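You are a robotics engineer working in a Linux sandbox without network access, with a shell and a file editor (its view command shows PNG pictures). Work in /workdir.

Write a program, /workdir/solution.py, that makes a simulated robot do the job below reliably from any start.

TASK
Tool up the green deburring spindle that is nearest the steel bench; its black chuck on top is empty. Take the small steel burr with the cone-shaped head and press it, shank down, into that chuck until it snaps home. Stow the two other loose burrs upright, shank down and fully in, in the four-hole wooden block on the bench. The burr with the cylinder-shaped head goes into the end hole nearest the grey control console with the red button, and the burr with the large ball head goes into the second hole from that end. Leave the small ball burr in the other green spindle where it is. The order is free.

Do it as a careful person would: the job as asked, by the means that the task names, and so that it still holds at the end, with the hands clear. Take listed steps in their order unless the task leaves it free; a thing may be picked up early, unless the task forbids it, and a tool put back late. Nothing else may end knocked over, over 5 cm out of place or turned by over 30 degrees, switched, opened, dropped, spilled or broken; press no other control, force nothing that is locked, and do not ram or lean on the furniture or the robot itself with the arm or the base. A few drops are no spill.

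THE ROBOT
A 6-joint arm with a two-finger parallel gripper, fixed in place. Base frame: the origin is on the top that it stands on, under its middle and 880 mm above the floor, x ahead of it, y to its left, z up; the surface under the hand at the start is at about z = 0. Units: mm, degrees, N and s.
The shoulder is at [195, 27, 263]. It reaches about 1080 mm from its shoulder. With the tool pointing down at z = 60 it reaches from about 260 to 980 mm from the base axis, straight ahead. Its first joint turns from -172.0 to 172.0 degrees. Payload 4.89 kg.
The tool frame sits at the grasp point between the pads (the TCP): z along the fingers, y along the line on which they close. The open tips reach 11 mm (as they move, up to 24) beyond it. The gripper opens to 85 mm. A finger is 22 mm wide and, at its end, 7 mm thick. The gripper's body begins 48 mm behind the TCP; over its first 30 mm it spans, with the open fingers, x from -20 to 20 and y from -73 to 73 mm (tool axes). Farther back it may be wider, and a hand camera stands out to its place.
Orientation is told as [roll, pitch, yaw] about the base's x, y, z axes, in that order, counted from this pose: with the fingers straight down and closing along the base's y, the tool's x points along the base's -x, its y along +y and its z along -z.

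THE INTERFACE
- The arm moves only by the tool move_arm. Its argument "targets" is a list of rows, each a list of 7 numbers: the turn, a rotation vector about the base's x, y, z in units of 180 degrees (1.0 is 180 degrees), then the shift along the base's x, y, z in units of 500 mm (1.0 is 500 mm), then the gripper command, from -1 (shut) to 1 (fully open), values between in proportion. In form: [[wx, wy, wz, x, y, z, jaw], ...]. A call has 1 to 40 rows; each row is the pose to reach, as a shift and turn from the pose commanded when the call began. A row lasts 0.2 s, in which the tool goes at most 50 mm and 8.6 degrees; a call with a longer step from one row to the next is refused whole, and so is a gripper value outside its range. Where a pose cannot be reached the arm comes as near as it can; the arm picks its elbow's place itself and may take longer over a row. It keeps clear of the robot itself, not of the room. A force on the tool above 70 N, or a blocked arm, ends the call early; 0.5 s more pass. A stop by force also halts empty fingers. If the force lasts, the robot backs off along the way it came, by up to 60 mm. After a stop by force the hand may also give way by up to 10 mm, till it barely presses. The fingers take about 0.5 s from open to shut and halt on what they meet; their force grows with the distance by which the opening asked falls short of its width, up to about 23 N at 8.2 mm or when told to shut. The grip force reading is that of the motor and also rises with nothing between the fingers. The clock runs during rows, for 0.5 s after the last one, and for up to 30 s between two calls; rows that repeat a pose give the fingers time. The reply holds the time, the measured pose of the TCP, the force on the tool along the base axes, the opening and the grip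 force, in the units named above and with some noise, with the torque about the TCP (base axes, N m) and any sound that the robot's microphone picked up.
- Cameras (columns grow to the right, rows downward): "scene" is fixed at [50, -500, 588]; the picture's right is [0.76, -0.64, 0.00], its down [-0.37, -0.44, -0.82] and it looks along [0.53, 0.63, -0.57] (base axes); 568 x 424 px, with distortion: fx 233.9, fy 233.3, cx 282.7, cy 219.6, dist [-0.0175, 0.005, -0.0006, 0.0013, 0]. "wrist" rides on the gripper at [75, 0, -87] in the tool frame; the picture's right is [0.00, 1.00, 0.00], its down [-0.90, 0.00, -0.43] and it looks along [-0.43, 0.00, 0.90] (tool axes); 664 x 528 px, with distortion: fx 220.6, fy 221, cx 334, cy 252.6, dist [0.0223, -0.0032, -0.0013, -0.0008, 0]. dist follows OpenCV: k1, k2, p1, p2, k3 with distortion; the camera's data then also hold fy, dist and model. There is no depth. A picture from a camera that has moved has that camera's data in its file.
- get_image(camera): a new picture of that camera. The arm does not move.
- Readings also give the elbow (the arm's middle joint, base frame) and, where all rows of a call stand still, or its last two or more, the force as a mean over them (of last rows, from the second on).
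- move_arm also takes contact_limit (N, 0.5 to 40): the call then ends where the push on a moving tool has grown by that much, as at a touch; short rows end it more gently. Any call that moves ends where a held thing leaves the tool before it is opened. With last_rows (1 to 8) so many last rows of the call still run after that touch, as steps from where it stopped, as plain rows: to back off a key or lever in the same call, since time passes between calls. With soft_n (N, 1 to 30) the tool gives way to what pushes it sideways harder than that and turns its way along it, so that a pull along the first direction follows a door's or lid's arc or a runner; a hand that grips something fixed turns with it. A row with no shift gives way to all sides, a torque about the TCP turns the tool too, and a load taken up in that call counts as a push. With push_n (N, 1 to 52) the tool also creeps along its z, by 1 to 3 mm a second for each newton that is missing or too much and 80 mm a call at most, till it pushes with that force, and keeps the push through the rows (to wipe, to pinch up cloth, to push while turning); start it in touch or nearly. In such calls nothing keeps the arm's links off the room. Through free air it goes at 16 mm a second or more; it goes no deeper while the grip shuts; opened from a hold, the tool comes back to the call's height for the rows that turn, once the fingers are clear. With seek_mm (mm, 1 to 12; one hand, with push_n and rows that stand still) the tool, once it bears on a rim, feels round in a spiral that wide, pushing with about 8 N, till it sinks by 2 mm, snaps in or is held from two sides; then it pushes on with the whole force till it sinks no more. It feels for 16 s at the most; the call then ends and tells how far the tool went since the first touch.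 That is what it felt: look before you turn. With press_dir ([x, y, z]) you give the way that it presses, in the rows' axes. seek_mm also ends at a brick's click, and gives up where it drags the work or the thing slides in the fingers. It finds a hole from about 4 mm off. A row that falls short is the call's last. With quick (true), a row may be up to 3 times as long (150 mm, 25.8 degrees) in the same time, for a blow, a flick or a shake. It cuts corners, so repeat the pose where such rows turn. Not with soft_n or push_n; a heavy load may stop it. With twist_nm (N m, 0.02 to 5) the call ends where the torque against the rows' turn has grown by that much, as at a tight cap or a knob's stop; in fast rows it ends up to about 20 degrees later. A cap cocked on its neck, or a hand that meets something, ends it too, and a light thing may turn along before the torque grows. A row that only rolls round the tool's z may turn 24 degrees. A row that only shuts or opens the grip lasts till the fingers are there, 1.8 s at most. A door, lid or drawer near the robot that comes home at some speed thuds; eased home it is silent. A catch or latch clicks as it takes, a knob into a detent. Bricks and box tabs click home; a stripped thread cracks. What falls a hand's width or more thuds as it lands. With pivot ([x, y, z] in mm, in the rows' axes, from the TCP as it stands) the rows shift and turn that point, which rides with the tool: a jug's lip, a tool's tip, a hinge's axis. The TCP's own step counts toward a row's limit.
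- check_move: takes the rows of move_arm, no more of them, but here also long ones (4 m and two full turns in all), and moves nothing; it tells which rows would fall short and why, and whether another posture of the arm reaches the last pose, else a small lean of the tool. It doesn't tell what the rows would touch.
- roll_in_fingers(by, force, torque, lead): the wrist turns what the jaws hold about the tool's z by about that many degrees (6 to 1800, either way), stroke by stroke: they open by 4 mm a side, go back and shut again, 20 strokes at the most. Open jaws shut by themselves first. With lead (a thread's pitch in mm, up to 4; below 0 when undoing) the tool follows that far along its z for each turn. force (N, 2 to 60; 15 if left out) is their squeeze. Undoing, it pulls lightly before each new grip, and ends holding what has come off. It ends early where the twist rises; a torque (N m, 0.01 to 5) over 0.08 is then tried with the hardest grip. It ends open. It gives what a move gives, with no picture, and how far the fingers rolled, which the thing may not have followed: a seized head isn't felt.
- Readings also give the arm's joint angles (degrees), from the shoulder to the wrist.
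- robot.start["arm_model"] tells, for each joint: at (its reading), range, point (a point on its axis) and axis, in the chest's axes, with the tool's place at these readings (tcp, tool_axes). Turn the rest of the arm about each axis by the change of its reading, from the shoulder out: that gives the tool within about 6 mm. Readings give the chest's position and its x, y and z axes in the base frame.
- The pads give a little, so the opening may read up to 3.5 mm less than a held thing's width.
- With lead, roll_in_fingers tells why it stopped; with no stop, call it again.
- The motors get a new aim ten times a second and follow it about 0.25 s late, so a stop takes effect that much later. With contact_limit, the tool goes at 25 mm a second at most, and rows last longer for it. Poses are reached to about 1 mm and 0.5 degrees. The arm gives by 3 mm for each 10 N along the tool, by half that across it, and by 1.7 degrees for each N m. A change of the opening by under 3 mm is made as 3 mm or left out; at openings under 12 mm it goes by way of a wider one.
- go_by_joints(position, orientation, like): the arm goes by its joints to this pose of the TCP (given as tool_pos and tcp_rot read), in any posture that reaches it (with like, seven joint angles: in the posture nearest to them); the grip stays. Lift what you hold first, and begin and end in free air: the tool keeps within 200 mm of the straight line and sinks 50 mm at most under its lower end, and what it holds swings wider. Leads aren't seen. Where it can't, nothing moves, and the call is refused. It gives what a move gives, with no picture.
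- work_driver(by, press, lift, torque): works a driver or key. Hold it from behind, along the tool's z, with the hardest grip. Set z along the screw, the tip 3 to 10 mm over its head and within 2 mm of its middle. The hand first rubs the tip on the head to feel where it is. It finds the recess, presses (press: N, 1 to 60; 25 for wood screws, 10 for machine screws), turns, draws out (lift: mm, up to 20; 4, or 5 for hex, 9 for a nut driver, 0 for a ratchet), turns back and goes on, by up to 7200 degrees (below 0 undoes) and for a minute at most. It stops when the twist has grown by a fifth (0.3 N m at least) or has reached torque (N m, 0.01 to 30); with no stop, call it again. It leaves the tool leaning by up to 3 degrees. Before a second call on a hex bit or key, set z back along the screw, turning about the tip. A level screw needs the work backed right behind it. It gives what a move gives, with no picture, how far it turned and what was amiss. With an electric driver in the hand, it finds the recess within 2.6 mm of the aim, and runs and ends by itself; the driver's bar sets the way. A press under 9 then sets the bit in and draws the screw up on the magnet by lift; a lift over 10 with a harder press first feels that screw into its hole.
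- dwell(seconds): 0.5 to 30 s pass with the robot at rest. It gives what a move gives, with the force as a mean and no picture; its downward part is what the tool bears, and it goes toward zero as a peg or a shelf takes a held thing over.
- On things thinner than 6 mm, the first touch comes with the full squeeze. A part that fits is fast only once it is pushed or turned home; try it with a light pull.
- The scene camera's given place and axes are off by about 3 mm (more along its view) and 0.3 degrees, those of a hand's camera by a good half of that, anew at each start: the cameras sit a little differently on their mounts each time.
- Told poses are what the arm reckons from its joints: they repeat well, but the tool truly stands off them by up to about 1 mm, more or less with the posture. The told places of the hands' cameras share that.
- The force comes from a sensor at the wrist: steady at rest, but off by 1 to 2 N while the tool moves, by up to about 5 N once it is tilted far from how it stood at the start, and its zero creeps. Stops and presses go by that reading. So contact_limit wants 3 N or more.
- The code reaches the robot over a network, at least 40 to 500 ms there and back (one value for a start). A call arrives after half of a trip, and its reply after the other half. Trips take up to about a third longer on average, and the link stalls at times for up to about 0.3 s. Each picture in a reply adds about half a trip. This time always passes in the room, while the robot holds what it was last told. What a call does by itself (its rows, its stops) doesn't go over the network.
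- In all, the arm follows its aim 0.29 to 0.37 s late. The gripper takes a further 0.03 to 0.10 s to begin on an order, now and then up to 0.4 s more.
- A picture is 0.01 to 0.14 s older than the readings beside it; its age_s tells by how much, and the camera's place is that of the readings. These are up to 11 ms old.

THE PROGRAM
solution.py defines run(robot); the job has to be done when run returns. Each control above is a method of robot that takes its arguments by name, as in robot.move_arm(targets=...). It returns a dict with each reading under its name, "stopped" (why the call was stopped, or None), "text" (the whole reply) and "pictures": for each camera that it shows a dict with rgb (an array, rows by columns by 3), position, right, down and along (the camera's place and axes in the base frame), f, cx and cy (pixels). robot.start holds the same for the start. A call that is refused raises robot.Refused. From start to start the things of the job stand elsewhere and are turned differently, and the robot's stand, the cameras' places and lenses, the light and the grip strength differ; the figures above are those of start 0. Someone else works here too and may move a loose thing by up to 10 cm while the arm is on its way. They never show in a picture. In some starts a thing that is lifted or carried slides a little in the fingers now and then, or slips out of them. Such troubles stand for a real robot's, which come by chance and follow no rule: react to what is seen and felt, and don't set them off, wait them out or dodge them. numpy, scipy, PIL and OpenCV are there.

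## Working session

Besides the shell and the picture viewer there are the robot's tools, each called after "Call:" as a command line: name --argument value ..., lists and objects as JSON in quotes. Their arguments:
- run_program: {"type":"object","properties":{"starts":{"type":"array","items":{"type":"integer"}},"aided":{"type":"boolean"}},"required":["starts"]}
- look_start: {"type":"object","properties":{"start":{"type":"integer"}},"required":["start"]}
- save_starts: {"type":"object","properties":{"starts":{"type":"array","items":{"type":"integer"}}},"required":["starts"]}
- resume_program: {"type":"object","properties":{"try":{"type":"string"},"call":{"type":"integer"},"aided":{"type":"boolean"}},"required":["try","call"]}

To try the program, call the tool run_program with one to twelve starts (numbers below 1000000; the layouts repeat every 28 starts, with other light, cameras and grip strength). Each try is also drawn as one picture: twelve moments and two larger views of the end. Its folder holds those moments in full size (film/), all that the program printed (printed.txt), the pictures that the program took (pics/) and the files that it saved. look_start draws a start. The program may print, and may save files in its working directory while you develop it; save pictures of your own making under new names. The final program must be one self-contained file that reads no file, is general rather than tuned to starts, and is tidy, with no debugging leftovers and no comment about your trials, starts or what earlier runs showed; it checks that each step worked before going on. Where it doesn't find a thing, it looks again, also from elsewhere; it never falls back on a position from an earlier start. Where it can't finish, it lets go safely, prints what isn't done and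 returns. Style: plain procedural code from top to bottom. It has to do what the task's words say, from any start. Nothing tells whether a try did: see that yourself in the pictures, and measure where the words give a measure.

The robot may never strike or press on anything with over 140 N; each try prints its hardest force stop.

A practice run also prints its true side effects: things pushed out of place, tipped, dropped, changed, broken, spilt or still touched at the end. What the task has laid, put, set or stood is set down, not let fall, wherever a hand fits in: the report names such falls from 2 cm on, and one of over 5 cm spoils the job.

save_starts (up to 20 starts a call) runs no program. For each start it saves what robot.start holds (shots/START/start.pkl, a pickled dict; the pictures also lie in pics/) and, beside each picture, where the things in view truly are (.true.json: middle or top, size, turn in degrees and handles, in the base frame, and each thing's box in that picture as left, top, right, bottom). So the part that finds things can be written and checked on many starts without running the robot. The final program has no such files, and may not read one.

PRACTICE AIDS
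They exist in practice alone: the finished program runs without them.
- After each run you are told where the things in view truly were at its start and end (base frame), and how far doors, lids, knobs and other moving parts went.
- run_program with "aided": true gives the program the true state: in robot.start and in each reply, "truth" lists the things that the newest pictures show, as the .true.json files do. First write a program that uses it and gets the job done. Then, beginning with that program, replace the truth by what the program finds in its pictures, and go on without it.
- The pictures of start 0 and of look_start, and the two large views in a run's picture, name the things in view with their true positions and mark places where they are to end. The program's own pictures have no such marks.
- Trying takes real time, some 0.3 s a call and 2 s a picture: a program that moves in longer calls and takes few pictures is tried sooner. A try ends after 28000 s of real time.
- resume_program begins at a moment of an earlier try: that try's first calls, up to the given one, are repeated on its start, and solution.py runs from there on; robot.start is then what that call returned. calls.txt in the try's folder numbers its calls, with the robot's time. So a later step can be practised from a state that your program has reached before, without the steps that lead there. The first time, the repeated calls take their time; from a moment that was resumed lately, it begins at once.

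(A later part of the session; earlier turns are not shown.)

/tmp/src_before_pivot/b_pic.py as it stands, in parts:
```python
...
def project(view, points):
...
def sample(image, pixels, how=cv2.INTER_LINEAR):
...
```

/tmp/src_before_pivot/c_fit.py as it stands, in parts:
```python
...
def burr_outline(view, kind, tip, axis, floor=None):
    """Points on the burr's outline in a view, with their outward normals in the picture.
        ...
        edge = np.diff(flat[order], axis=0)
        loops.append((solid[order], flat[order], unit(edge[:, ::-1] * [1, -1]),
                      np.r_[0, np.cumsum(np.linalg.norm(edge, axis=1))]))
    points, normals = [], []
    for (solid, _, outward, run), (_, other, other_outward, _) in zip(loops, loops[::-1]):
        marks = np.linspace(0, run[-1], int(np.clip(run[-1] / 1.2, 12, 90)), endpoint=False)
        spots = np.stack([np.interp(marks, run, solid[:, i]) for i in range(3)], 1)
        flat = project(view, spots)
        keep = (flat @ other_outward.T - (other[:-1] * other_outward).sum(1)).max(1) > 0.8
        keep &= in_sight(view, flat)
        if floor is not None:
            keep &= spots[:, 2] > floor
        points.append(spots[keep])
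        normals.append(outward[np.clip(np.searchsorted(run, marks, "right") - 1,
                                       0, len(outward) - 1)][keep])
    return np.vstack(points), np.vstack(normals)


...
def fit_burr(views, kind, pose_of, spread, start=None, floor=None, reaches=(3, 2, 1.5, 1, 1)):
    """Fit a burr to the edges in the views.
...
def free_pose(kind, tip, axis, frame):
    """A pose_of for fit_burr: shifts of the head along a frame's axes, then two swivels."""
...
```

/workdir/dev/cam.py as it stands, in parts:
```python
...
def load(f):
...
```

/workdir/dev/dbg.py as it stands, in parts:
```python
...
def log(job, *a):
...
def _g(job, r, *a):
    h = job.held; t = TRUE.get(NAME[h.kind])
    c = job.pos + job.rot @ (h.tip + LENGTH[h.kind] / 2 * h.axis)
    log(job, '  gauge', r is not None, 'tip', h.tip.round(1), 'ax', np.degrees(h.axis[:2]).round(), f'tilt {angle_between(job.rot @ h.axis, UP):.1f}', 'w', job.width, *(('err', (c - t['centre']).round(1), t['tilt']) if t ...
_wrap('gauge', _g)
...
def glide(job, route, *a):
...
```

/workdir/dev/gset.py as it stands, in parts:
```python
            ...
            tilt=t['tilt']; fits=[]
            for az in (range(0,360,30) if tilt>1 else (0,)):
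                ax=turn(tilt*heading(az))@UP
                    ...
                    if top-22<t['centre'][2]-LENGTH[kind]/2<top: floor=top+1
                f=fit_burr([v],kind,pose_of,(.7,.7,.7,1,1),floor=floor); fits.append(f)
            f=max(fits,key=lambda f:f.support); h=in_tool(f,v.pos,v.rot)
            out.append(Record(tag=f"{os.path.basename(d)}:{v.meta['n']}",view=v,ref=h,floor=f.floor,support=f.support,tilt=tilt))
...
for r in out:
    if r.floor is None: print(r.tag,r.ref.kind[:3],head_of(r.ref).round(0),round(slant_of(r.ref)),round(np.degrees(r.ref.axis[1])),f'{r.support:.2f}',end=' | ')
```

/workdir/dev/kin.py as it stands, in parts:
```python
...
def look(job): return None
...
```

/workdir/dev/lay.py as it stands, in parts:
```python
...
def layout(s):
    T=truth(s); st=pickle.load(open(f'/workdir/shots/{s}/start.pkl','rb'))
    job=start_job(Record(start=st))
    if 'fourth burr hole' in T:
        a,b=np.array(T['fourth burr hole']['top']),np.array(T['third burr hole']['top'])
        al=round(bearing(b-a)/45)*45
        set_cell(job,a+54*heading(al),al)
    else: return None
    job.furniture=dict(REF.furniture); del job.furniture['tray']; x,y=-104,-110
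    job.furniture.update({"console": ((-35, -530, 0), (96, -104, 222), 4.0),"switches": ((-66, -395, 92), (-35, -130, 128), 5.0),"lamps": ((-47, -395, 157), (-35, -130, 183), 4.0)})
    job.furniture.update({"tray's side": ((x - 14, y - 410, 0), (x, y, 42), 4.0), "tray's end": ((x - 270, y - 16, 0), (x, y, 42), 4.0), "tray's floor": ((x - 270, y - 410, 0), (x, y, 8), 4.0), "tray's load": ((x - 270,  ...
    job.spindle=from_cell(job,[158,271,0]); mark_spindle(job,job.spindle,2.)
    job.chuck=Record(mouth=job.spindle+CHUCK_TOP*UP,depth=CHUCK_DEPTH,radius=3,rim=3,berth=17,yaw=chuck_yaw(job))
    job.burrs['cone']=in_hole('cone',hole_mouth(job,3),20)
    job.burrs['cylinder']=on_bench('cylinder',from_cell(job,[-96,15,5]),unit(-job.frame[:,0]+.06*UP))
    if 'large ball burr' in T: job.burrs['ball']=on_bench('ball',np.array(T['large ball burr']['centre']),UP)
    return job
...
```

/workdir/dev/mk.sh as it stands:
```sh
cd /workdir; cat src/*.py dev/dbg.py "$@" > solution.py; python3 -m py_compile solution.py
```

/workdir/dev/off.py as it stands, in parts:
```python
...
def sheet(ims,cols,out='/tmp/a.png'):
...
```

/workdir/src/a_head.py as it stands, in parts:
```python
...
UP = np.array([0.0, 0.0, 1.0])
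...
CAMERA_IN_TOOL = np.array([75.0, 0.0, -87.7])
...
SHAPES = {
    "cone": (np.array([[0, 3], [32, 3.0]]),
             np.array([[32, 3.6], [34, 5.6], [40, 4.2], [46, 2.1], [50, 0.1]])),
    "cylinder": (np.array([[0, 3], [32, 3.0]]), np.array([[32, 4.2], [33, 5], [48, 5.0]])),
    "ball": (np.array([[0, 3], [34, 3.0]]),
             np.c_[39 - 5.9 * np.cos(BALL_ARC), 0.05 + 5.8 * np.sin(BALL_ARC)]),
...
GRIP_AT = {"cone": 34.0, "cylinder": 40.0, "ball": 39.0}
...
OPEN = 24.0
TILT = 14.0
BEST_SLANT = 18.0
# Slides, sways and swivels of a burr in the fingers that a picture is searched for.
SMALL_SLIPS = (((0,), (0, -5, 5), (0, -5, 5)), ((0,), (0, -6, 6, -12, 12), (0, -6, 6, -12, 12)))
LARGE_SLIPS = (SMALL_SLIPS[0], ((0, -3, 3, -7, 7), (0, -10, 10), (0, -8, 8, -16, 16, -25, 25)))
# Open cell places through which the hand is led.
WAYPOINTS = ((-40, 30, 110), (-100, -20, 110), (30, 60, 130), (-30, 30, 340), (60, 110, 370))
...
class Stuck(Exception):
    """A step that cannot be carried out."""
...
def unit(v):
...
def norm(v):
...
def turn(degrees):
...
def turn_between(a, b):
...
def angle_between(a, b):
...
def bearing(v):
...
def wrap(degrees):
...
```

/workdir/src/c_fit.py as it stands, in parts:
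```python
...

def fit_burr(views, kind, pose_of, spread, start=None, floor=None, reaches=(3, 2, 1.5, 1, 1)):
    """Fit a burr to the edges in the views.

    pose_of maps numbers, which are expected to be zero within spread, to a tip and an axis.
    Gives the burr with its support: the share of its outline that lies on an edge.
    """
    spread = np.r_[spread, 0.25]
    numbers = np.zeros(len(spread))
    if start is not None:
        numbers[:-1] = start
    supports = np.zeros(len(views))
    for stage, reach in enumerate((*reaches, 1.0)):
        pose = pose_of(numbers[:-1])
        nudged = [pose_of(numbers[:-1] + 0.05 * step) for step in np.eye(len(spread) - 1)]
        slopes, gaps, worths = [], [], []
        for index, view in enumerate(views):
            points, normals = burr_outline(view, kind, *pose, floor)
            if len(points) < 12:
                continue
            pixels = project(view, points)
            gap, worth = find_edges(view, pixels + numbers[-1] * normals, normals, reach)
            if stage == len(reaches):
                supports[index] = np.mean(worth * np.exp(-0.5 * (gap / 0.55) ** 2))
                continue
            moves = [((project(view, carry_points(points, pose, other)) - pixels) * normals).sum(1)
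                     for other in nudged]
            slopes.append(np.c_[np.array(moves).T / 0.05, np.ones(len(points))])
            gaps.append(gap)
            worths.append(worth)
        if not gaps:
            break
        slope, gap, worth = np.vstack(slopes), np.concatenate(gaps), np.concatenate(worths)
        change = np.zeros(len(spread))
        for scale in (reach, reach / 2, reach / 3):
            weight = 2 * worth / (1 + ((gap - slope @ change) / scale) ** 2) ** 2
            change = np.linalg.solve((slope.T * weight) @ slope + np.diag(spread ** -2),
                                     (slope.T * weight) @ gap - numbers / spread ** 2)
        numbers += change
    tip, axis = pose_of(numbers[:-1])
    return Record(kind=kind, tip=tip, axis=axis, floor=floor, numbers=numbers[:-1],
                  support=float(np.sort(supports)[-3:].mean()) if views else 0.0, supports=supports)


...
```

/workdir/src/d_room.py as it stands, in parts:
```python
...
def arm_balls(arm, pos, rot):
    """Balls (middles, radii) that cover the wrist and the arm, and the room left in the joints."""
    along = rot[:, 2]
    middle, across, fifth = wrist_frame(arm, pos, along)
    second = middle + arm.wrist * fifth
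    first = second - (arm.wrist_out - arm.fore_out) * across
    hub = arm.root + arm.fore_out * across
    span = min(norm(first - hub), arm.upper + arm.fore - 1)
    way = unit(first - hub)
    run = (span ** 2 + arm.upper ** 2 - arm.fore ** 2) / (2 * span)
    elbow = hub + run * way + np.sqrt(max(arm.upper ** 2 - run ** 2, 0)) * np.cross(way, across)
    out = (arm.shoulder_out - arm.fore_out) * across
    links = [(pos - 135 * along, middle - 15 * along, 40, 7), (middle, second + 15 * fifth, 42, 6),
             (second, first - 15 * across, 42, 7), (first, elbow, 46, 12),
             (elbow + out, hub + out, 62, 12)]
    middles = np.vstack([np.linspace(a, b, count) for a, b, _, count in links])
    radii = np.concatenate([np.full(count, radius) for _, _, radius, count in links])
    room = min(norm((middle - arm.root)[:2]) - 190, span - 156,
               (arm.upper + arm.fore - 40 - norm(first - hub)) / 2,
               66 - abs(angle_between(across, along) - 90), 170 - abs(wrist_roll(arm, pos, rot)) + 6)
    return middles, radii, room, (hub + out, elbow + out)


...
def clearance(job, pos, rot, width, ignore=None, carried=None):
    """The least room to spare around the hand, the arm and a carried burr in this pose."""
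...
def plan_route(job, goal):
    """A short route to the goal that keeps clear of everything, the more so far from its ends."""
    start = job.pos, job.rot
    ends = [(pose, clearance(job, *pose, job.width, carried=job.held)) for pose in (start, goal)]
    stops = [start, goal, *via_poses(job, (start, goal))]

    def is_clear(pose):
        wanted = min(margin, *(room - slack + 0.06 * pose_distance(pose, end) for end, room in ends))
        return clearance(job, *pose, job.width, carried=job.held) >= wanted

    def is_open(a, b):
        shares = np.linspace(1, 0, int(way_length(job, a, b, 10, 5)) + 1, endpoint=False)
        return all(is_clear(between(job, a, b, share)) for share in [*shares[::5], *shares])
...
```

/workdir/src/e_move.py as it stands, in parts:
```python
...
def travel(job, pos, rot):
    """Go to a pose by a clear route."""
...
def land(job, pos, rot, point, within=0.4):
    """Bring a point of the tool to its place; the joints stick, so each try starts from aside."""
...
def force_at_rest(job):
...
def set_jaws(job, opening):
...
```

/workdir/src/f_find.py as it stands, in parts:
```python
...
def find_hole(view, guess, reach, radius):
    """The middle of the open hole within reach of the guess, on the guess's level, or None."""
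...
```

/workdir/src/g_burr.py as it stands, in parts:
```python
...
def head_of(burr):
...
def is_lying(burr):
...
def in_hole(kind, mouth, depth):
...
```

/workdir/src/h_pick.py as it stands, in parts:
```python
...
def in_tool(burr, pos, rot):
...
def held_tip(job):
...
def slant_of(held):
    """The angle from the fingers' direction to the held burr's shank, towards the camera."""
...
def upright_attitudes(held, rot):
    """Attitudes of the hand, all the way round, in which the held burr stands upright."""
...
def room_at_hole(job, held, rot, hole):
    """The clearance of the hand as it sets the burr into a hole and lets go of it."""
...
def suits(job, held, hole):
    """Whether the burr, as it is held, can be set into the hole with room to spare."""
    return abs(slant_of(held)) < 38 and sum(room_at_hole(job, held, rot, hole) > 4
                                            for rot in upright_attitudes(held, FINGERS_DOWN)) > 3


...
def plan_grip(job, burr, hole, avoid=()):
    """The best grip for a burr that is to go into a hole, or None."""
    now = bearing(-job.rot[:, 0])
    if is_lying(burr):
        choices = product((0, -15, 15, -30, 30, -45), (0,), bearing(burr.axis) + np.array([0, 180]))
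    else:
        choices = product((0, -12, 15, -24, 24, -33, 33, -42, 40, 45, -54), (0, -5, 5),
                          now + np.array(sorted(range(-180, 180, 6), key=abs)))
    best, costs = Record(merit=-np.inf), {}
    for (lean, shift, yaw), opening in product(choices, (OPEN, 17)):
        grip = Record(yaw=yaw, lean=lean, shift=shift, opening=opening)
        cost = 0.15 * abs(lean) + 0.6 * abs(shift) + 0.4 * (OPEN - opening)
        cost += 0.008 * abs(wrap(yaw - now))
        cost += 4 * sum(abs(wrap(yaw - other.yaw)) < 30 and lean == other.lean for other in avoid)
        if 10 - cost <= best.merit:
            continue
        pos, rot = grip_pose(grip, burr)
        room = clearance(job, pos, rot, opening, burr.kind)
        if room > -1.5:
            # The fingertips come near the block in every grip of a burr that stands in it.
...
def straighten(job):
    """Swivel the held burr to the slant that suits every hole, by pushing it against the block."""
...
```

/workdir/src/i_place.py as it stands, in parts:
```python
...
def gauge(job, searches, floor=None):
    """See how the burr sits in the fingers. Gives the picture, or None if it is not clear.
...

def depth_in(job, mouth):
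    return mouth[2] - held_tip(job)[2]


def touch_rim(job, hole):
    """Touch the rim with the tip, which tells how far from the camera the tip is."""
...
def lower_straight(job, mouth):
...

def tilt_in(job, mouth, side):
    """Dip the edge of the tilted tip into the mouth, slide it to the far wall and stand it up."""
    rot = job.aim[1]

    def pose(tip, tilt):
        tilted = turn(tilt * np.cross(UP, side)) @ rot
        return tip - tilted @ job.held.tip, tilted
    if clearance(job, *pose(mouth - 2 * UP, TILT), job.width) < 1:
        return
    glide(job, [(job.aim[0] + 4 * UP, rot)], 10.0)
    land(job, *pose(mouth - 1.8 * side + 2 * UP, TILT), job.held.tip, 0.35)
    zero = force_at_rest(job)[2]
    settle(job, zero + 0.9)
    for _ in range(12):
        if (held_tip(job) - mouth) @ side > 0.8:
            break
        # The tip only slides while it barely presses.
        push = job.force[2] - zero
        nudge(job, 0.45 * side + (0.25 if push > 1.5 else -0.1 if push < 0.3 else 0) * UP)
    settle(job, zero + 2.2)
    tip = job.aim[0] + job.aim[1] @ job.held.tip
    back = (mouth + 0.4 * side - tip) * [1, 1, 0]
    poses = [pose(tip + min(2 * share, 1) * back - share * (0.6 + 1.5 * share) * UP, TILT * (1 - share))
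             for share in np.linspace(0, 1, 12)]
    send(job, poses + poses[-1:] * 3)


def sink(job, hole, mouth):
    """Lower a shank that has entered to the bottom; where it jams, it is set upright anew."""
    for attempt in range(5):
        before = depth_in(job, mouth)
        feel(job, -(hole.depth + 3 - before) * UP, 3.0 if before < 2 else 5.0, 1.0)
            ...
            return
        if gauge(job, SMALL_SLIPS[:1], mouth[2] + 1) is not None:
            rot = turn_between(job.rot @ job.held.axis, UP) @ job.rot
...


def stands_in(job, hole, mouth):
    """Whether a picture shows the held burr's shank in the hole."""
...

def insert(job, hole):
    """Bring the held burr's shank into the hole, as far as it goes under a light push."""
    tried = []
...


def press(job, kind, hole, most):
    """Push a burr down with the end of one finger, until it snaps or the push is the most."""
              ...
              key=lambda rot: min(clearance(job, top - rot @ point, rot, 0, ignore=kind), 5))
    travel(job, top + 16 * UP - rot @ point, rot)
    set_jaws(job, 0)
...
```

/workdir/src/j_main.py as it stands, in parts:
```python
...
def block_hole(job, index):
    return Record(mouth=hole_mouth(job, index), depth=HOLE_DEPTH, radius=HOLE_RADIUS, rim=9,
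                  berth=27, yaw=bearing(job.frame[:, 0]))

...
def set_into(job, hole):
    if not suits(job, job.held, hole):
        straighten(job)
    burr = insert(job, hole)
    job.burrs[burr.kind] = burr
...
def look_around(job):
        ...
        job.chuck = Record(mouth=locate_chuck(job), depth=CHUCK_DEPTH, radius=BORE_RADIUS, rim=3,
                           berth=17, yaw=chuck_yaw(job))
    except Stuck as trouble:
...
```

```bash
cd /workdir && cat > dev/gtest.py <<'E'
exec(open('/workdir/dev/off.py').read())
import sys, time, multiprocessing as mp
if len(sys.argv)>2: exec(open(sys.argv[2]).read())
S=[r for r in pickle.load(open('/tmp/gset.pkl','rb')) if r.floor is None and abs(slant_of(r.ref))<35 and r.support>.25 and not r.tag.startswith('034_start6:3') or r.tag.startswith('034_start6:3') and r.floor is None and int(r.tag[-3:])>340]
mode=sys.argv[1]
def one(i):
    r=S[i]; v=r.view; rng=np.random.default_rng(i); h=r.ref; head=head_of(h)*[1,0,1]
    if mode=='small': sw,sy,sh=rng.normal(0,3),rng.normal(0,3),rng.normal(0,.7,3)*[1,0,1]
    else:
        sw,sy=rng.uniform(-25,25),-np.degrees(h.axis[1])*rng.uniform(0,1); a=rng.uniform(-1,1); sh=-rng.uniform(0,9)*np.array([np.sin(a),0,np.cos(a)])
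    ax=unit(turn([0,sw,0])@h.axis+[0,np.radians(sy),0])
    job=Record(pos=v.pos,rot=v.rot,width=v.width,held=Record(kind=h.kind,axis=ax,tip=head+sh-GRIP_AT[h.kind]*ax))
    globals()['look']=lambda job:v
    ok=gauge(job,SMALL_SLIPS if mode=='small' else LARGE_SLIPS) is not None
    g=job.held; sight=unit(h.tip-CAMERA_IN_TOOL); d=g.tip-h.tip
    return r.tag,h.kind,ok,slant_of(g)-slant_of(h),np.degrees(g.axis[1]-h.axis[1]),norm(d-(d@sight)*sight),d@sight,r.support
t0=time.time()
with mp.Pool(2) as p: R=p.map(one,range(len(S)))
for kind in SHAPES:
    Q=[r for r in R if r[1]==kind]; ok=[r for r in Q if r[2]]
    e=np.array([r[3:7] for r in ok])
    print(kind,len(Q),'failed',len(Q)-len(ok),'median',np.median(abs(e),0),'slant>5:',(abs(e[:,0])>5).sum(),'sway>5:',(abs(e[:,1])>5).sum(),'tip>1.5:',(e[:,2]>1.5).sum())
print(' | '.join(f"{r[0][1:3]}.{r[0][9:]} {r[1][:2]} {'' if r[2] else 'X'} {r[3]:.0f} {r[4]:.0f} {r[5]:.1f} {r[6]:.0f}" for r in R if not r[2] or abs(r[3])>5 or abs(r[4])>5 or r[5]>1.5))
print(f'{(time.time()-t0)*2/len(S):.1f} s each')
E
python3 dev/gtest.py small; python3 dev/gtest.py large
```

```text
cone 73 failed 0 median [0.28 0.19 0.13 0.62] slant>5: 1 sway>5: 2 tip>1.5: 9
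cylinder 46 failed 1 median [0.47 0.4  0.19 0.89] slant>5: 10 sway>5: 3 tip>1.5: 12
ball 14 failed 0 median [0.24 0.21 0.1  0.36] slant>5: 0 sway>5: 0 tip>1.5: 0
29.6:101 cy X -4 -3 11.0 1 | 34.0:140 cy  -4 -2 3.2 2 | 34.0:148 cy  -13 -6 9.0 1 | 34.0:153 cy  -12 7 9.1 1 | 34.0:156 cy  -12 2 9.2 1 | 34.0:161 cy  -12 3 8.7 0 | 34.0:169 cy  -6 -4 4.6 2 | 34.0:172 cy  -7 -6 6.1 1 | 34.0:177 cy  -13 -4 9.8 1 | 34.0:180 cy  -15 1 11.6 2 | 34.0:185 cy  -1 3 2.3 0 | 34.3:172 cy  -8 -1 5.0 4 | 34.6:125 co  -0 4 2.9 -0 | 34.6:131 co  -2 4 3.0 -1 | 34.6:138 co  -1 5 3.1 -0 | 34.6:186 co  -1 4 2.8 -1 | 34.6:193 co  0 3 2.5 -1 | 34.6:195 co  2 -4 3.2 0 | 34.6:274 co  2 9 7.2 -2 | 34.6:276 co  3 8 6.8 -1 | 34.6:347 cy  -13 1 7.7 4 | 34.6:420 co  6 -1 2.9 -2
0.1 s each
cone 73 failed 5 median [0.79 0.25 0.22 1.75] slant>5: 13 sway>5: 0 tip>1.5: 16
cylinder 46 failed 2 median [2.47 0.25 0.24 2.07] slant>5: 16 sway>5: 2 tip>1.5: 15
ball 14 failed 0 median [1.1  0.28 0.12 2.35] slant>5: 2 sway>5: 0 tip>1.5: 1
27.0:70 co  8 -0 0.2 -2 | 27.4:42 co  -6 -0 3.8 1 | 29.6:101 cy X -7 5 6.6 -4 | 30.3:37 co  -5 0 2.9 -2 | 34.0:67 co X -8 -7 13.0 1 | 34.0:72 co  -45 2 26.2 6 | 34.0:140 cy  -14 -2 9.2 -11 | 34.0:145 cy  -13 -1 10.5 4 | 34.0:148 cy  -8 -7 6.2 -1 | 34.0:153 cy  -7 6 5.4 1 | 34.0:156 cy  -9 3 5.5 -8 | 34.0:161 cy  -12 3 9.1 5 | 34.0:164 cy  -15 -0 9.7 -11 | 34.0:169 cy  -13 -2 9.9 0 | 34.0:172 cy X 4 -2 3.6 -5 | 34.0:177 cy  -9 -3 5.8 -4 | 34.0:180 cy  -6 4 4.9 0 | 34.0:185 cy  -8 2 5.8 -2 | 34.0:188 cy  -8 0 5.3 -4 | 34.0:240 cy  7 -1 0.2 -1 | 34.0:321 cy  -24 -0 14.8 4 | 34.3:41 ba  8 1 0.1 -1 | 34.3:70 co  -6 -0 4.9 5 | 34.3:172 cy  -14 -0 9.1 7 | 34.4:37 ba  15 0 0.4 -12 | 34.6:81 ba  -3 0 3.4 -0 | 34.6:113 co  -2 -0 1.7 0 | 34.6:131 co  -8 -1 5.7 0 | 34.6:140 co  -3 -4 4.0 3 | 34.6:142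 co  -34 0 19.8 -6 | 34.6:180 co  -2 -2 2.3 1 | 34.6:182 co  -4 -5 4.2 -2 | 34.6:186 co  -7 -0 5.1 0 | 34.6:191 co X -17 -1 13.2 -3 | 34.6:193 co  -36 -2 21.2 0 | 34.6:226 co X -16 -8 18.3 1 | 34.6:274 co  4 -3 2.8 2 | 34.6:276 co  6 -1 5.9 -5 | 34.6:281 co X 7 -5 2.2 -2 | 34.6:347 cy  -15 0 8.3 3 | 34.6:386 co  -6 1 0.2 -9 | 34.6:388 co  -14 1 6.2 -4 | 34.6:420 co  -33 5 22.4 8 | 34.6:429 co X -18 11 15.7 2
0.5 s each
```

```bash
cd /workdir && cat > dev/gshow.py <<'E'
exec(open('/workdir/dev/off.py').read())
import sys
S={f"{r.tag[1:3]}.{r.tag[9:]}":r for r in pickle.load(open('/tmp/gset.pkl','rb'))}
ims=[]
for t in sys.argv[1:]:
    r=S[t]; v=r.view; b=Record(kind=r.ref.kind,tip=v.pos+v.rot@r.ref.tip,axis=v.rot@r.ref.axis,support=r.support)
    im=cv2.resize((255*(v.rgb[215:325,304:374,::-1]/255.)**.6).astype(np.uint8),None,fx=4,fy=4,interpolation=cv2.INTER_CUBIC)
    for p in project(v,burr_outline(v,b.kind,b.tip,b.axis)[0])[::2]: cv2.circle(im,tuple(((p-[304,215])*4+1.5).round().astype(int).tolist()),1,(0,255,0),-1)
    cv2.putText(im,t,(2,14),0,.5,(0,0,255)); ims.append(im)
sheet(ims,min(len(ims),5))
E
python3 dev/gshow.py 34.6:118 34.6:125 34.6:131 34.6:142 34.6:193 34.6:276 34.6:420 34.0:72 34.0:148 34.0:172
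```

```text
(no output)
```

View /tmp/a.png

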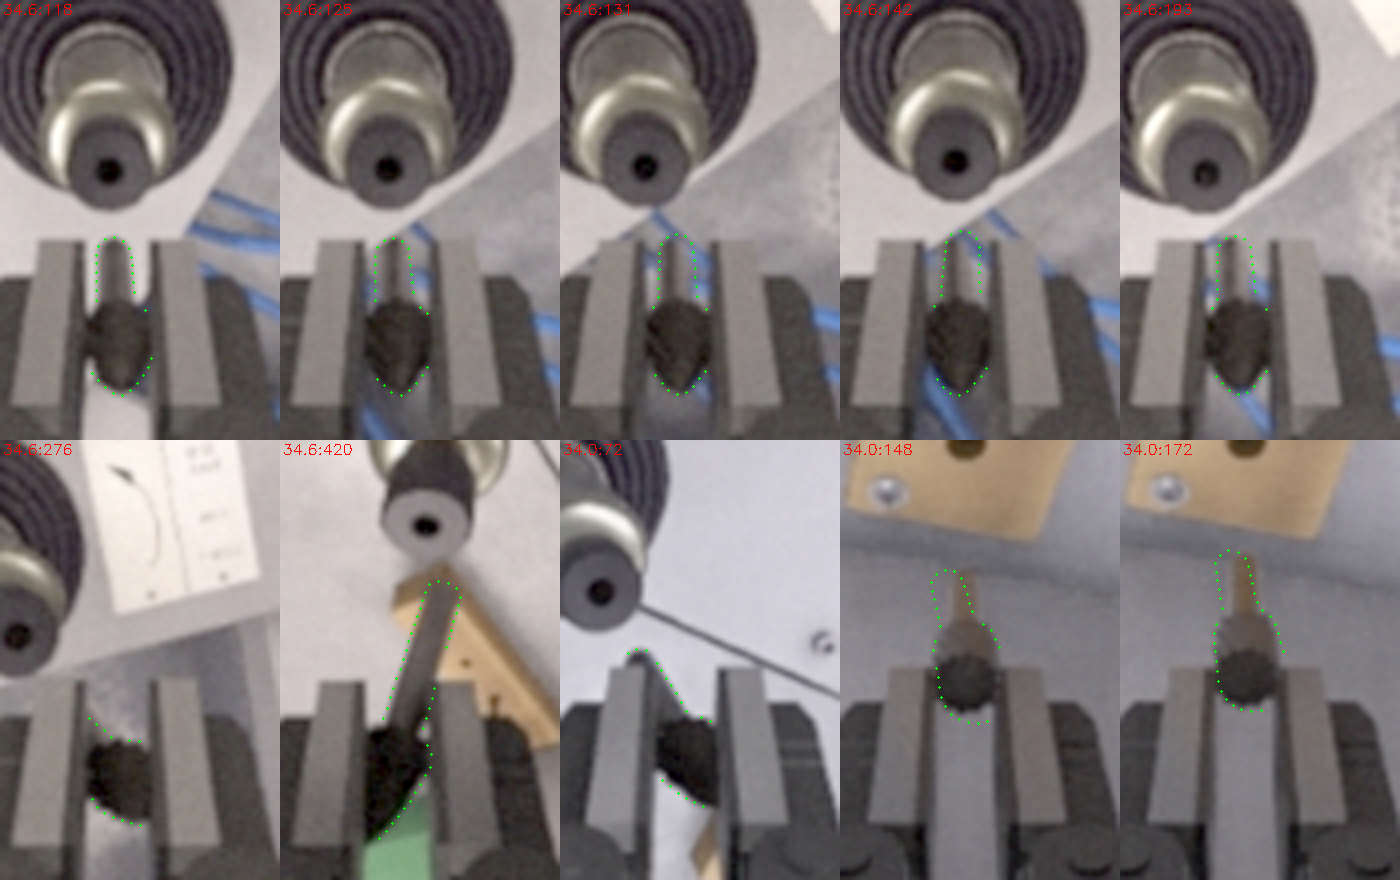

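```bash
cd /workdir && cat > dev/gv1.py <<'E'
import os
K=float(os.environ.get('K',0.4)); SH=int(os.environ.get('SH',1))
_src=open('/workdir/src/c_fit.py').read()
if SH:
    _src=_src.replace('''        keep = (flat @ other_outward.T - (other[:-1] * other_outward).sum(1)).max(1) > 0.8
''','''        keep = (flat @ other_outward.T - (other[:-1] * other_outward).sum(1)).max(1) > 0.8
        keep |= solid is loops[1][0] and (view.origin - tip) @ axis > 60
''')
exec(_src)
def edge_strength(view, pixels, normals):
    if not hasattr(view,'tint'):
        view.tint=cv2.GaussianBlur(view.rgb[...,0].astype(np.float32)-view.rgb[...,2],(0,0),0.7)
    inner, outer = (sample(view.grey, pixels + side * normals) for side in (-0.8, 0.8))
    tint = sample(view.tint, pixels + 0.8 * normals) - sample(view.tint, pixels - 0.8 * normals)
    rise = outer - inner + K * np.abs(tint) if os.environ.get('ADD') else np.hypot(np.maximum(outer - inner, 0), K * tint)
    return rise / (outer + inner + 30), rise
E
python3 - <<'E'
s=open('/workdir/dev/gset.py').read()
s=s.replace("import sys\n","import sys\nexec(open('/workdir/dev/gv1.py').read())\n")
s=s.replace("f=fit_burr([v],kind,pose_of,(.7,.7,.7,1,1),floor=floor); fits.append(f)","f=fit_burr([v],kind,pose_of,(.7,.7,.7,1,1),floor=floor); fits.append(f)\n                if '034_start0' in d and kind=='cylinder' and v.meta['n']<300: f.support-=abs(f.axis@v.rot[:,1])*3")
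s=s.replace("range(0,360,30)","bearing(v.rot[:,0])+np.arange(0,360,20)").replace("if r.floor is None: print","if r.floor is None and r.support<.6 and abs(slant_of(r.ref))<35: print")
open('/workdir/dev/gset.py','w').write(s)
E
python3 dev/gset.py | sed 's/_start//g; s/  */ /g'; echo
for K in 0 0.4; do for SH in 0 1; do echo K $K SH $SH; K=$K SH=$SH python3 dev/gtest.py small dev/gv1.py | head -3; done; done
```

```text
244 Counter({('cylinder', True): 91, ('cone', True): 77, ('cylinder', False): 38, ('cone', False): 16, ('ball', True): 14, ('ball', False): 8})
0340:140 cyl [10. 1. 23.] -8 4 0.17 | 0340:145 cyl [10. 1. 23.] -8 4 0.20 | 0340:148 cyl [10. 1. 23.] -8 5 0.17 | 0340:153 cyl [10. 1. 23.] -8 4 0.23 | 0340:156 cyl [10. -1. 24.] -9 -4 0.23 | 0340:161 cyl [10. -1. 23.] -9 -4 0.17 | 0340:164 cyl [11. -0. 24.] -7 -1 0.58 | 0340:169 cyl [11. -0. 24.] -6 -3 0.34 | 0340:172 cyl [11. 0. 25.] -5 -2 0.46 | 0340:177 cyl [11. -0. 25.] -6 -3 0.39 | 0340:180 cyl [11. -1. 24.] -5 -3 0.32 | 0340:185 cyl [11. 0. 25.] -4 2 0.45 | 0346:125 con [-1. 0. 15.] -12 2 0.60 | 0346:307 con [-0. 1. 14.] -20 12 0.59 | 
K 0 SH 0
cone 73 failed 0 median [0.28 0.23 0.12 0.66] slant>5: 0 sway>5: 0 tip>1.5: 12
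cylinder 39 failed 0 median [0.47 0.26 0.15 0.62] slant>5: 5 sway>5: 0 tip>1.5: 5
ball 14 failed 0 median [0.16 0.2  0.08 0.5 ] slant>5: 0 sway>5: 0 tip>1.5: 0
K 0 SH 1
cone 73 failed 0 median [0.33 0.23 0.17 0.61] slant>5: 1 sway>5: 0 tip>1.5: 13
cylinder 39 failed 0 median [0.36 0.36 0.21 0.7 ] slant>5: 8 sway>5: 0 tip>1.5: 10
ball 14 failed 0 median [0.28 0.19 0.09 0.51] slant>5: 0 sway>5: 0 tip>1.5: 0
K 0.4 SH 0
cone 73 failed 0 median [0.27 0.22 0.16 0.66] slant>5: 1 sway>5: 0 tip>1.5: 12
cylinder 39 failed 0 median [0.49 0.22 0.15 0.66] slant>5: 5 sway>5: 0 tip>1.5: 6
ball 14 failed 0 median [0.18 0.22 0.08 0.51] slant>5: 0 sway>5: 0 tip>1.5: 0
K 0.4 SH 1
cone 73 failed 0 median [0.33 0.22 0.16 0.63] slant>5: 0 sway>5: 0 tip>1.5: 11
cylinder 39 failed 0 median [0.39 0.3  0.18 0.7 ] slant>5: 7 sway>5: 0 tip>1.5: 10
ball 14 failed 0 median [0.27 0.21 0.08 0.52] slant>5: 0 sway>5: 0 tip>1.5: 0
```

```bash
cd /workdir && cat > dev/gv2.py <<'E'
import copy, os
NUDGES = ((0, 0), (0, -3), (0, 3), (0, -7), (0, 7), (0, -11), (5, 0), (-5, 0), (9, -3), (-9, -3))
SLIPS = ((NUDGES[:1], (0, -5, 5), (0, -5, 5)),
         (NUDGES[:2], (0, -6, 6, -12, 12), (0, -6, 6, -12, 12)),
         (NUDGES, (0, -9, 9, -18, 18), (0, -8, 8, -16, 16, -25, 25, -35, 35)))
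GOOD=float(os.environ.get('GOOD',.72)); PEN=float(os.environ.get('PEN',.2))
def gauge(job, views, floor=None):
    for view in views:
        view.origin, view.axes = views[-1].origin, views[-1].axes
    held = job.held
    axis, across = job.rot @ held.axis, job.rot[:, 1]
    frame = np.column_stack([unit(np.cross(across, axis)), across, axis])
    moved = free_pose(held.kind, held_tip(job), axis, frame)
    fits = []
    for search in SLIPS:
        for (shift, slide), sway, swivel in product(*search):
            start = np.array([shift, 0, slide, sway, swivel])
            fit = fit_burr(views, held.kind, free_pose(held.kind, *moved(start), frame),
                           (0.7, 0.4, 0.2, 1.5, 4), floor=floor)
            change = (start + fit.numbers) / (1.0, 0.4, 1.5, 5, 7)
            fits.append((fit.support - PEN * np.tanh(norm(change) ** 2 / 25), fit))
        merit, best = max(fits, key=lambda fit: fit[0])
        if merit > GOOD:
            break
    if best.support < 0.45:
        return False
    job.held = in_tool(best, job.pos, job.rot); job.support=best.support
    return True
E
python3 - <<'E'
s=open('/workdir/dev/gtest.py').read()
s=s.replace("    globals()['look']=lambda job:v\n    ok=gauge(job,SMALL_SLIPS if mode=='small' else LARGE_SLIPS) is not None\n","""    import copy
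    mates=[q for q in S[max(i-3,0):i+4] if q is not r and q.tag.split(':')[0]==r.tag.split(':')[0] and q.ref.kind==h.kind and abs(int(q.tag.split(':')[1])-int(r.tag.split(':')[1]))<9]
    mates=sorted(mates,key=lambda q:abs(int(q.tag.split(':')[1])-int(r.tag.split(':')[1])))[:int(os.environ.get('N',2))]
    ok=gauge(job,[copy.copy(q.view) for q in mates]+[v])
""").replace(" and r.support>.25","")
open('/workdir/dev/gtest2.py','w').write(s)
E
python3 dev/gtest2.py small dev/gv2.py; python3 dev/gtest2.py large dev/gv2.py
```

```text
cone 73 failed 0 median [0.42 0.19 0.15 0.59] slant>5: 12 sway>5: 4 tip>1.5: 20
cylinder 45 failed 0 median [0.26 0.29 0.15 0.77] slant>5: 3 sway>5: 0 tip>1.5: 10
ball 14 failed 0 median [0.14 0.15 0.1  0.46] slant>5: 0 sway>5: 0 tip>1.5: 0
34.0:65 co  2 2 1.5 -2 | 34.0:140 cy  -0 -4 2.1 1 | 34.0:145 cy  -0 -4 2.0 1 | 34.0:148 cy  -0 -5 2.7 0 | 34.0:153 cy  -12 -4 8.4 1 | 34.0:156 cy  -12 4 8.6 1 | 34.0:161 cy  -1 4 2.2 -1 | 34.0:169 cy  -0 3 1.8 -1 | 34.0:172 cy  -2 1 1.9 1 | 34.0:177 cy  -0 4 2.3 -0 | 34.0:180 cy  -14 3 10.2 1 | 34.6:125 co  -36 -3 20.7 -3 | 34.6:127 co  -36 -3 21.5 0 | 34.6:129 co  -36 -2 21.0 -0 | 34.6:131 co  -37 -2 21.9 1 | 34.6:136 co  -35 -2 20.9 -1 | 34.6:138 co  -35 -1 20.9 -0 | 34.6:140 co  -35 -3 20.8 0 | 34.6:142 co  -2 6 4.3 -0 | 34.6:180 co  1 2 1.5 0 | 34.6:182 co  -34 -7 20.3 -1 | 34.6:184 co  3 4 3.7 -1 | 34.6:186 co  -35 -3 21.1 1 | 34.6:191 co  -36 -2 20.8 -4 | 34.6:193 co  -35 -2 20.8 1 | 34.6:195 co  -34 -6 20.5 -0 | 34.6:272 co  4 6 4.0 -1 | 34.6:274 co  4 2 3.1 -1 | 34.6:276 co  3 3 2.7 -1 | 34.6:281 co  5 1 3.1 0
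2.7 s each
cone 73 failed 0 median [0.52 0.21 0.17 1.89] slant>5: 7 sway>5: 2 tip>1.5: 15
cylinder 45 failed 0 median [1.03 0.39 0.18 2.76] slant>5: 11 sway>5: 0 tip>1.5: 12
ball 14 failed 0 median [0.89 0.2  0.1  2.62] slant>5: 2 sway>5: 0 tip>1.5: 1
30.6:130 ba  -18 0 12.7 3 | 34.0:140 cy  -24 -1 19.3 3 | 34.0:145 cy  -1 -4 2.0 -5 | 34.0:148 cy  -25 -1 19.7 5 | 34.0:153 cy  -12 -3 8.3 -1 | 34.0:156 cy  -12 4 8.6 1 | 34.0:161 cy  -2 4 2.3 -6 | 34.0:169 cy  -2 3 1.7 -8 | 34.0:172 cy  -8 2 4.7 -7 | 34.0:177 cy  -14 2 9.3 -5 | 34.0:180 cy  -7 3 4.3 -5 | 34.0:316 cy  -25 -1 15.3 6 | 34.3:172 cy  9 0 0.2 -8 | 34.3:174 cy  -12 -0 7.4 6 | 34.3:176 cy  10 0 0.1 -9 | 34.4:42 ba  14 -0 0.3 -12 | 34.6:125 co  -33 -1 19.2 -3 | 34.6:136 co  -35 -2 20.8 -1 | 34.6:138 co  2 5 3.4 -1 | 34.6:140 co  -3 4 3.2 -6 | 34.6:142 co  -39 0 23.5 6 | 34.6:180 co  1 2 1.8 -4 | 34.6:184 co  2 4 3.7 -4 | 34.6:186 co  -35 -2 21.1 1 | 34.6:193 co  -35 -2 20.2 -5 | 34.6:195 co  -34 -6 20.5 0 | 34.6:197 co  -37 -6 21.6 -5 | 34.6:272 co  4 4 3.8 -1 | 34.6:274 co  5 3 3.7 0 | 34.6:276 co  5 3 3.6 1 | 34.6:281 co  3 -1 2.1 -3
4.1 s each
```

```bash
cd /workdir && python3 - <<'E'
s=open('/workdir/dev/gv2.py').read()
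s=s.replace("fits.append((fit.support - PEN * np.tanh(norm(change) ** 2 / 25), fit))","seen = len(burr_outline(views[-1], held.kind, fit.tip, fit.axis, floor)[0])\n            fits.append(((fit.support - BASE) * seen / 60 - PEN * np.tanh(norm(change) ** 2 / 40), fit))")
s=s.replace("if merit > GOOD:","if best.support > GOOD:")
s=s.replace("GOOD=float","BASE=float(os.environ.get('BASE',.35)); GOOD=float")
open('/workdir/dev/gv2.py','w').write(s)
E
GOOD=.78 python3 dev/gtest2.py small dev/gv2.py; GOOD=.78 python3 dev/gtest2.py large dev/gv2.py
```

```text
cone 73 failed 0 median [0.39 0.17 0.15 0.63] slant>5: 0 sway>5: 2 tip>1.5: 10
cylinder 45 failed 0 median [0.28 0.29 0.15 0.74] slant>5: 0 sway>5: 0 tip>1.5: 9
ball 14 failed 0 median [0.13 0.15 0.09 0.46] slant>5: 0 sway>5: 0 tip>1.5: 0
34.0:65 co  2 2 1.5 -2 | 34.0:140 cy  -0 -4 1.9 1 | 34.0:145 cy  0 -4 1.9 1 | 34.0:148 cy  -0 -5 2.7 0 | 34.0:156 cy  -0 4 2.3 -1 | 34.0:161 cy  -1 4 2.2 -1 | 34.0:169 cy  -0 3 1.8 -1 | 34.0:172 cy  -2 3 2.7 1 | 34.0:177 cy  1 4 2.5 -0 | 34.0:180 cy  -2 4 2.3 -0 | 34.6:140 co  0 3 2.0 -1 | 34.6:142 co  -2 6 4.3 -0 | 34.6:182 co  2 -4 3.2 -1 | 34.6:195 co  2 -3 2.5 -1 | 34.6:197 co  -1 -3 2.5 1 | 34.6:272 co  4 6 4.0 -1 | 34.6:274 co  4 2 3.1 -1 | 34.6:276 co  4 3 3.2 -1 | 34.6:281 co  5 1 3.1 0
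3.0 s each
cone 73 failed 0 median [0.48 0.19 0.17 1.82] slant>5: 3 sway>5: 3 tip>1.5: 10
cylinder 45 failed 0 median [0.68 0.33 0.17 2.15] slant>5: 3 sway>5: 0 tip>1.5: 10
ball 14 failed 0 median [0.48 0.25 0.09 1.78] slant>5: 0 sway>5: 0 tip>1.5: 0
34.0:140 cy  -1 -4 1.9 -1 | 34.0:145 cy  -1 -4 1.8 -5 | 34.0:148 cy  -3 -4 2.3 -5 | 34.0:156 cy  -1 5 2.3 -0 | 34.0:161 cy  -2 4 2.3 -6 | 34.0:169 cy  -1 3 1.7 -5 | 34.0:172 cy  -3 2 1.9 -8 | 34.0:177 cy  -0 4 2.1 1 | 34.0:180 cy  -7 3 4.3 -5 | 34.0:316 cy  -25 -1 15.3 6 | 34.3:172 cy  9 0 0.2 -8 | 34.6:140 co  3 -2 1.8 2 | 34.6:142 co  -4 5 4.7 -1 | 34.6:180 co  1 2 1.8 -4 | 34.6:193 co  -35 -2 20.2 -5 | 34.6:195 co  -34 -6 20.5 0 | 34.6:197 co  -37 -6 21.6 -5 | 34.6:272 co  4 4 3.8 -1 | 34.6:274 co  5 3 3.7 0 | 34.6:276 co  5 3 3.6 1 | 34.6:281 co  3 -1 2.1 -3
5.0 s each
```

```bash
cd /workdir && python3 - <<'E'
def sub(f,a,b):
    s=open(f).read(); assert s.count(a)==1,(f,a,s.count(a)); open(f,'w').write(s.replace(a,b))
def between(f,a,b,new):
    s=open(f).read(); i=s.index(a); j=s.index(b,i); open(f,'w').write(s[:i]+new+s[j:])
between('src/a_head.py','# Slides, sways','# Open cell places','''# Shifts (across and along it), sways and swivels of a held burr that pictures are searched for.
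SMALL_SLIPS = ((0, 0),), (0, -5, 5, -10, 10), (0, -5, 5, -10, 10)
LARGE_SLIPS = (((0, 0), (0, -3), (0, 3), (0, -7), (0, 7), (0, -11), (5, 0), (-5, 0), (9, -3), (-9, -3)),
               (0, -9, 9, -18, 18), (0, -8, 8, -16, 16, -25, 25, -35, 35))
''')
between('src/i_place.py','def gauge','def depth_in','''def gauge(job, views, slips, floor=None):
    """See how the burr sits in the fingers, in pictures with several backgrounds.

    It may have shifted, swayed between the pads or swivelled on them. The fit that explains
    the most edges with the least change is taken. Tells whether that fit is a clear one.
    """
    for view in views:
        view.origin, view.axes = views[-1].origin, views[-1].axes
    kind, axis, across = job.held.kind, job.rot @ job.held.axis, job.rot[:, 1]
    frame = np.column_stack([unit(np.cross(across, axis)), across, axis])
    moved = free_pose(kind, held_tip(job), axis, frame)
    fits = []
    for (shift, slide), sway, swivel in product(*slips):
        start = np.array([shift, 0, slide, sway, swivel])
        fit = fit_burr(views, kind, free_pose(kind, *moved(start), frame), (0.7, 0.4, 0.2, 1.5, 4),
                       floor=floor)
        change = norm((start + fit.numbers) / (1, 0.4, 1.5, 5, 7))
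        fit.merit = (fit.support - 0.35) * fit.size / 60 - 0.2 * np.tanh(change ** 2 / 40)
        fits.append(fit)
    best = max(fits, key=lambda fit: fit.merit)
    if best.support > 0.45:
        job.held = in_tool(best, job.pos, job.rot)
    return best.support > 0.45


def hover(job, hole, slips):
    """Hold the burr upright ever nearer the hole and gauge it there. Gives the hole's mouth."""
    rot, views = job.aim[1], []
    for step, berth in enumerate(hole.berths + hole.berths[-1:] * 2, 1):
        rot = turn_between(rot @ job.held.axis, UP) @ rot
        sight = rot @ (job.held.tip - CAMERA_IN_TOOL)
        beyond = max(berth - 14 * norm(sight[:2]) / abs(sight[2]), 0) * unit(sight * [1, 1, 0])
        places = [hole.mouth + 14 * UP + share * beyond - rot @ job.held.tip for share in (1, 0.5, 0)]
        places = [pos for pos in places if clearance(job, pos, rot, 11, carried=job.held) > 0]
        if not places:
            return None
        travel(job, places[0], rot)
        views.append(look(job))
        if step >= len(hole.berths):
            if not gauge(job, views[-3:], slips if step == len(hole.berths) else SMALL_SLIPS):
                return None
            if angle_between(job.rot @ job.held.axis, UP) < 1.2:
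                break
    seen = find_hole(views[-1], hole.mouth, 2, hole.radius)
    return hole.mouth if seen is None else seen


'''.replace('def hover(job, hole, slips)','def hover(job, hole, rot, slips)').replace("rot, views = job.aim[1], []","views = []"))
between('src/i_place.py','def tilt_in','    zero = force_at_rest(job)[2]\n    settle','''def tilted(job, rot, tip, side, tilt=TILT):
    """The pose with the held burr's tip at this place and its head tilted to a side."""
    rot = turn(tilt * np.cross(UP, side)) @ rot
    return tip - rot @ job.held.tip, rot


def tilting_sides(job, rot, mouth):
    """The sides, in the plane of the pads, to which there is room to tilt the burr at a mouth."""
    ahead = np.cross(rot[:, 1], UP)
    return [side for side in (-unit(ahead), unit(ahead))
            if clearance(job, *tilted(job, rot, mouth - 2 * UP, side), 11) > 1]


def tilt_in(job, mouth, side):
    """Dip the edge of the tilted tip into the mouth, slide it to the far wall and stand it up."""
    rot = job.aim[1]
    glide(job, [(job.aim[0] + 4 * UP, rot)], 10.0)
    land(job, *tilted(job, rot, mouth - 1.8 * side + 2 * UP, side), job.held.tip, 0.35)
''')
sub('src/i_place.py','''    poses = [pose(tip + min(2 * share, 1) * back - share * (0.6 + 1.5 * share) * UP, TILT * (1 - share))
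             for share in np.linspace(0, 1, 12)]''','''    poses = [tilted(job, rot, tip + min(2 * share, 1) * back - share * (0.6 + 1.5 * share) * UP,
                    side, TILT * (1 - share)) for share in np.linspace(0, 1, 12)]''')
sub('src/i_place.py','if gauge(job, SMALL_SLIPS[:1], mouth[2] + 1) is not None:','if gauge(job, [look(job)], SMALL_SLIPS, mouth[2] + 1):')
between('src/i_place.py','def insert','def press','''def choose_attitude(job, hole, tried):
    """The roomiest attitude, not tried yet, in which the held burr stands upright at the hole."""
    choices = []
    for rot in upright_attitudes(job.held, job.rot):
        yaw, room = bearing(rot[:, 1]) - 90, room_at_hole(job, job.held, rot, hole)
        if room > 0:
            merit = min(room, 8) + 1.5 * len(tilting_sides(job, rot, hole.mouth))
            merit -= 0.03 * abs(wrap(yaw - hole.yaw))
            choices.append((merit - sum(abs(wrap(yaw - other)) < 20 for other in tried), yaw, rot))
    if not choices:
        raise Stuck(f"no room to set the {job.held.kind} burr in as it is held")
    _, yaw, rot = max(choices, key=lambda choice: choice[0])
    tried.append(yaw)
    return rot


def insert(job, hole):
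    """Bring the held burr's shank into the hole, as far as it goes under a light push."""
    tried = []
    for attempt in range(8):
        if not suits(job, job.held, hole) and attempt % 2 == 0:
            straighten(job)
        if (hover(job, hole, choose_attitude(job, hole, tried), LARGE_SLIPS) is None
                or room_at_hole(job, job.held, job.aim[1], hole) < -1):
            continue
        mouth = hover(job, hole, job.aim[1], SMALL_SLIPS) if touch_rim(job, hole) else None
        if mouth is not None:
            lower_straight(job, mouth)
            sides = tilting_sides(job, job.aim[1], mouth)
            if abs(depth_in(job, mouth)) < 2 and sides:
                # Tilting swivels the burr a little, so the sides take turns.
                tilt_in(job, mouth, sides[attempt % len(sides)])
            sink(job, hole, mouth)
            if depth_in(job, mouth) > 8 and stands_in(job, hole, mouth):
                return in_hole(job.held.kind, mouth, min(depth_in(job, mouth), hole.depth))
        glide(job, [(job.aim[0] + (depth_in(job, hole.mouth) + 14) * UP, job.aim[1])], 8.0)
    raise Stuck(f"the {job.held.kind} burr did not go into its hole")


''')
sub('src/i_place.py','''    travel(job, top + 16 * UP''','''    set_jaws(job, min(job.opening, OPEN))
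    travel(job, top + 16 * UP''')
sub('src/j_main.py','''    if not suits(job, job.held, hole):
        straighten(job)
''','')
sub('src/j_main.py','berth=27,','berths=(48, 30, 12),')
sub('src/j_main.py','berth=17,','berths=(38, 27, 17),')
sub('src/c_fit.py','''    supports = np.zeros(len(views))
''','''    supports, size = np.zeros(len(views)), 0
''')
sub('src/c_fit.py','''                supports[index] = np.mean(worth * np.exp(-0.5 * (gap / 0.55) ** 2))
''','''                supports[index], size = np.mean(worth * np.exp(-0.5 * (gap / 0.55) ** 2)), len(gap)
''')
sub('src/c_fit.py','''floor=floor, numbers=numbers[:-1],''','''floor=floor, numbers=numbers[:-1], size=size,''')
sub('src/c_fit.py','''def fit_burr(views, kind, pose_of, spread, start=None, floor=None,''','''def fit_burr(views, kind, pose_of, spread, floor=None,''')
sub('src/c_fit.py','''    if start is not None:
        numbers[:-1] = start
''','')
sub('src/h_pick.py','return abs(slant_of(held)) < 38 and sum(','return -8 < slant_of(held) < 38 and sum(')
sub('src/h_pick.py','''product((0, -12, 15, -24, 24, -33, 33, -42, 40, 45, -54), (0, -5, 5),''','''product((15, 7, 24, 0, 33, -12, 40, -24, 45, -33, -42, -54), (0, -5, 5),''')
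sub('src/h_pick.py','''        cost = 0.15 * abs(lean) + 0.6''','''        cost = 0.15 * abs(lean - 15 * (not is_lying(burr))) + 0.6''')
sub('src/d_room.py','''             (elbow + out, hub + out, 62, 12)]''','''             (elbow + out, hub + out, 62, 12), (elbow, elbow + out, 53, 5)]''')
sub('src/d_room.py','''    stops = [start, goal, *via''','''    if ends[1][1] < -4:
        raise Stuck("no room for the hand where it is to go")
    stops = [start, goal, *via''')
sub('dev/dbg.py',"log(job, '  gauge', r is not None,","log(job, '  gauge', r,")
E
grep -n "start=" src/*.py; sed -i "s/rim=3,berth=17/rim=3,berths=(38,27,17)/" dev/lay.py; (python3 dev/kin.py 0 3 6 7 10 11 15 & python3 dev/kin.py 16 21 22 23 25 27 1; wait)
```

```text
0 bal(-174,15,0,24,r10)->-18 n33 con(-58,7,0,24,r9)->271 n44 cyl(-180,0,0,24,r8)->-54 SW14 n13 12s
16 bal(-156,15,0,24,r10)->-18 n29 con(-56,0,0,24,r10)->271 n44 cyl(-180,15,0,24,r9)->-54 SW12 n12 14s
3 bal(-150,15,0,24,r10)->-18 n31 con(-58,0,0,24,r10)->271 n44 cyl(-180,15,0,24,r9)->-54 SW12 n12 12s
21 con(-150,7,0,24,r9)->271 n44 bal(-178,15,5,24,r7)->-18 n33 cyl(0,0,0,24,r8)->-54 SW17 n13 15s
6 bal(-21,15,0,24,r10)->-18 n32 con(-57,7,0,24,r9)->271 n11 cyl(-180,0,0,24,r10)->-54 SW14 n13 13s
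22 bal(-75,15,0,24,r10)->-18 n33 con(-63,7,0,24,r9)->271 n13 cyl(-180,0,0,24,r10)->-54 SW14 n13 12s
7 bal(-75,15,0,24,r10)->-18 n33 con(-63,7,0,24,r9)->271 n13 cyl(-180,0,0,24,r10)->-54 SW14 n13 13s
10 bal(9,15,0,24,r10)->-18 n33 con(-59,7,0,24,r9)->271 n12 cyl(-180,0,0,24,r10)->-54 SW14 n13 13s
23 con(-150,7,0,24,r9)->271 n44 bal(2,15,0,24,r3)->-18 n33 cyl(0,0,0,24,r10)->-54 SW6 n13 30s
11 bal(180,15,0,24,r10)->-18 n32 con(-56,0,0,24,r10)->271 n43 cyl(-180,15,0,24,r6)->-54 SW12 n12 10s
15 bal(-162,15,0,24,r10)->-18 n33 con(-62,0,0,24,r10)->271 n44 cyl(-180,15,0,24,r6)->-54 SW12 n12 9s
25 bal(-3,15,0,24,r10)->-18 n33 con(-63,7,0,24,r9)->271 n13 cyl(-180,0,0,24,r10)->-54 SW14 n13 12s
27 con(-150,7,0,24,r9)->271 n44 cyl(-180,0,0,24,r8)->-54 SW14 n13 bal(0,33,-5,24,r0)->-18 b22 SW7 n28 30s
1 bal(144,15,0,24,r10)->-18 n33 con(-60,0,0,24,r10)->271 n43 cyl(-180,15,0,24,r10)->-54 SW12 n12 14s
```

```bash
cd /workdir && sed -i 's/cost = 0.15 \* abs(lean - 15/cost = 0.25 * abs(lean - 15/' src/h_pick.py && sh dev/mk.sh && cat > dev/sum.sh <<'E'
# brief logs of the last run
n=${1:-$(ls /workdir/runs | tail -1 | cut -d_ -f1)}
for d in /workdir/runs/${n}_*; do echo "== $d"; grep -v -E "gauge True|hover \[|sight|stands_in True|press cone True|\] move |chuck \[" $d/log.txt | sed -E "s/ +/ /g; s/^\[([0-9]+) [0-9]+s\]/\1/; s/\[ /[/g; s/ \]/]/g; s/lower_straight/low/; s/ True//; s/!! None \['heard: snap'\].*/SNAP/" | cut -c1-150 | tr '\n' ';'; echo; done
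E
```

```text
(no output)
```

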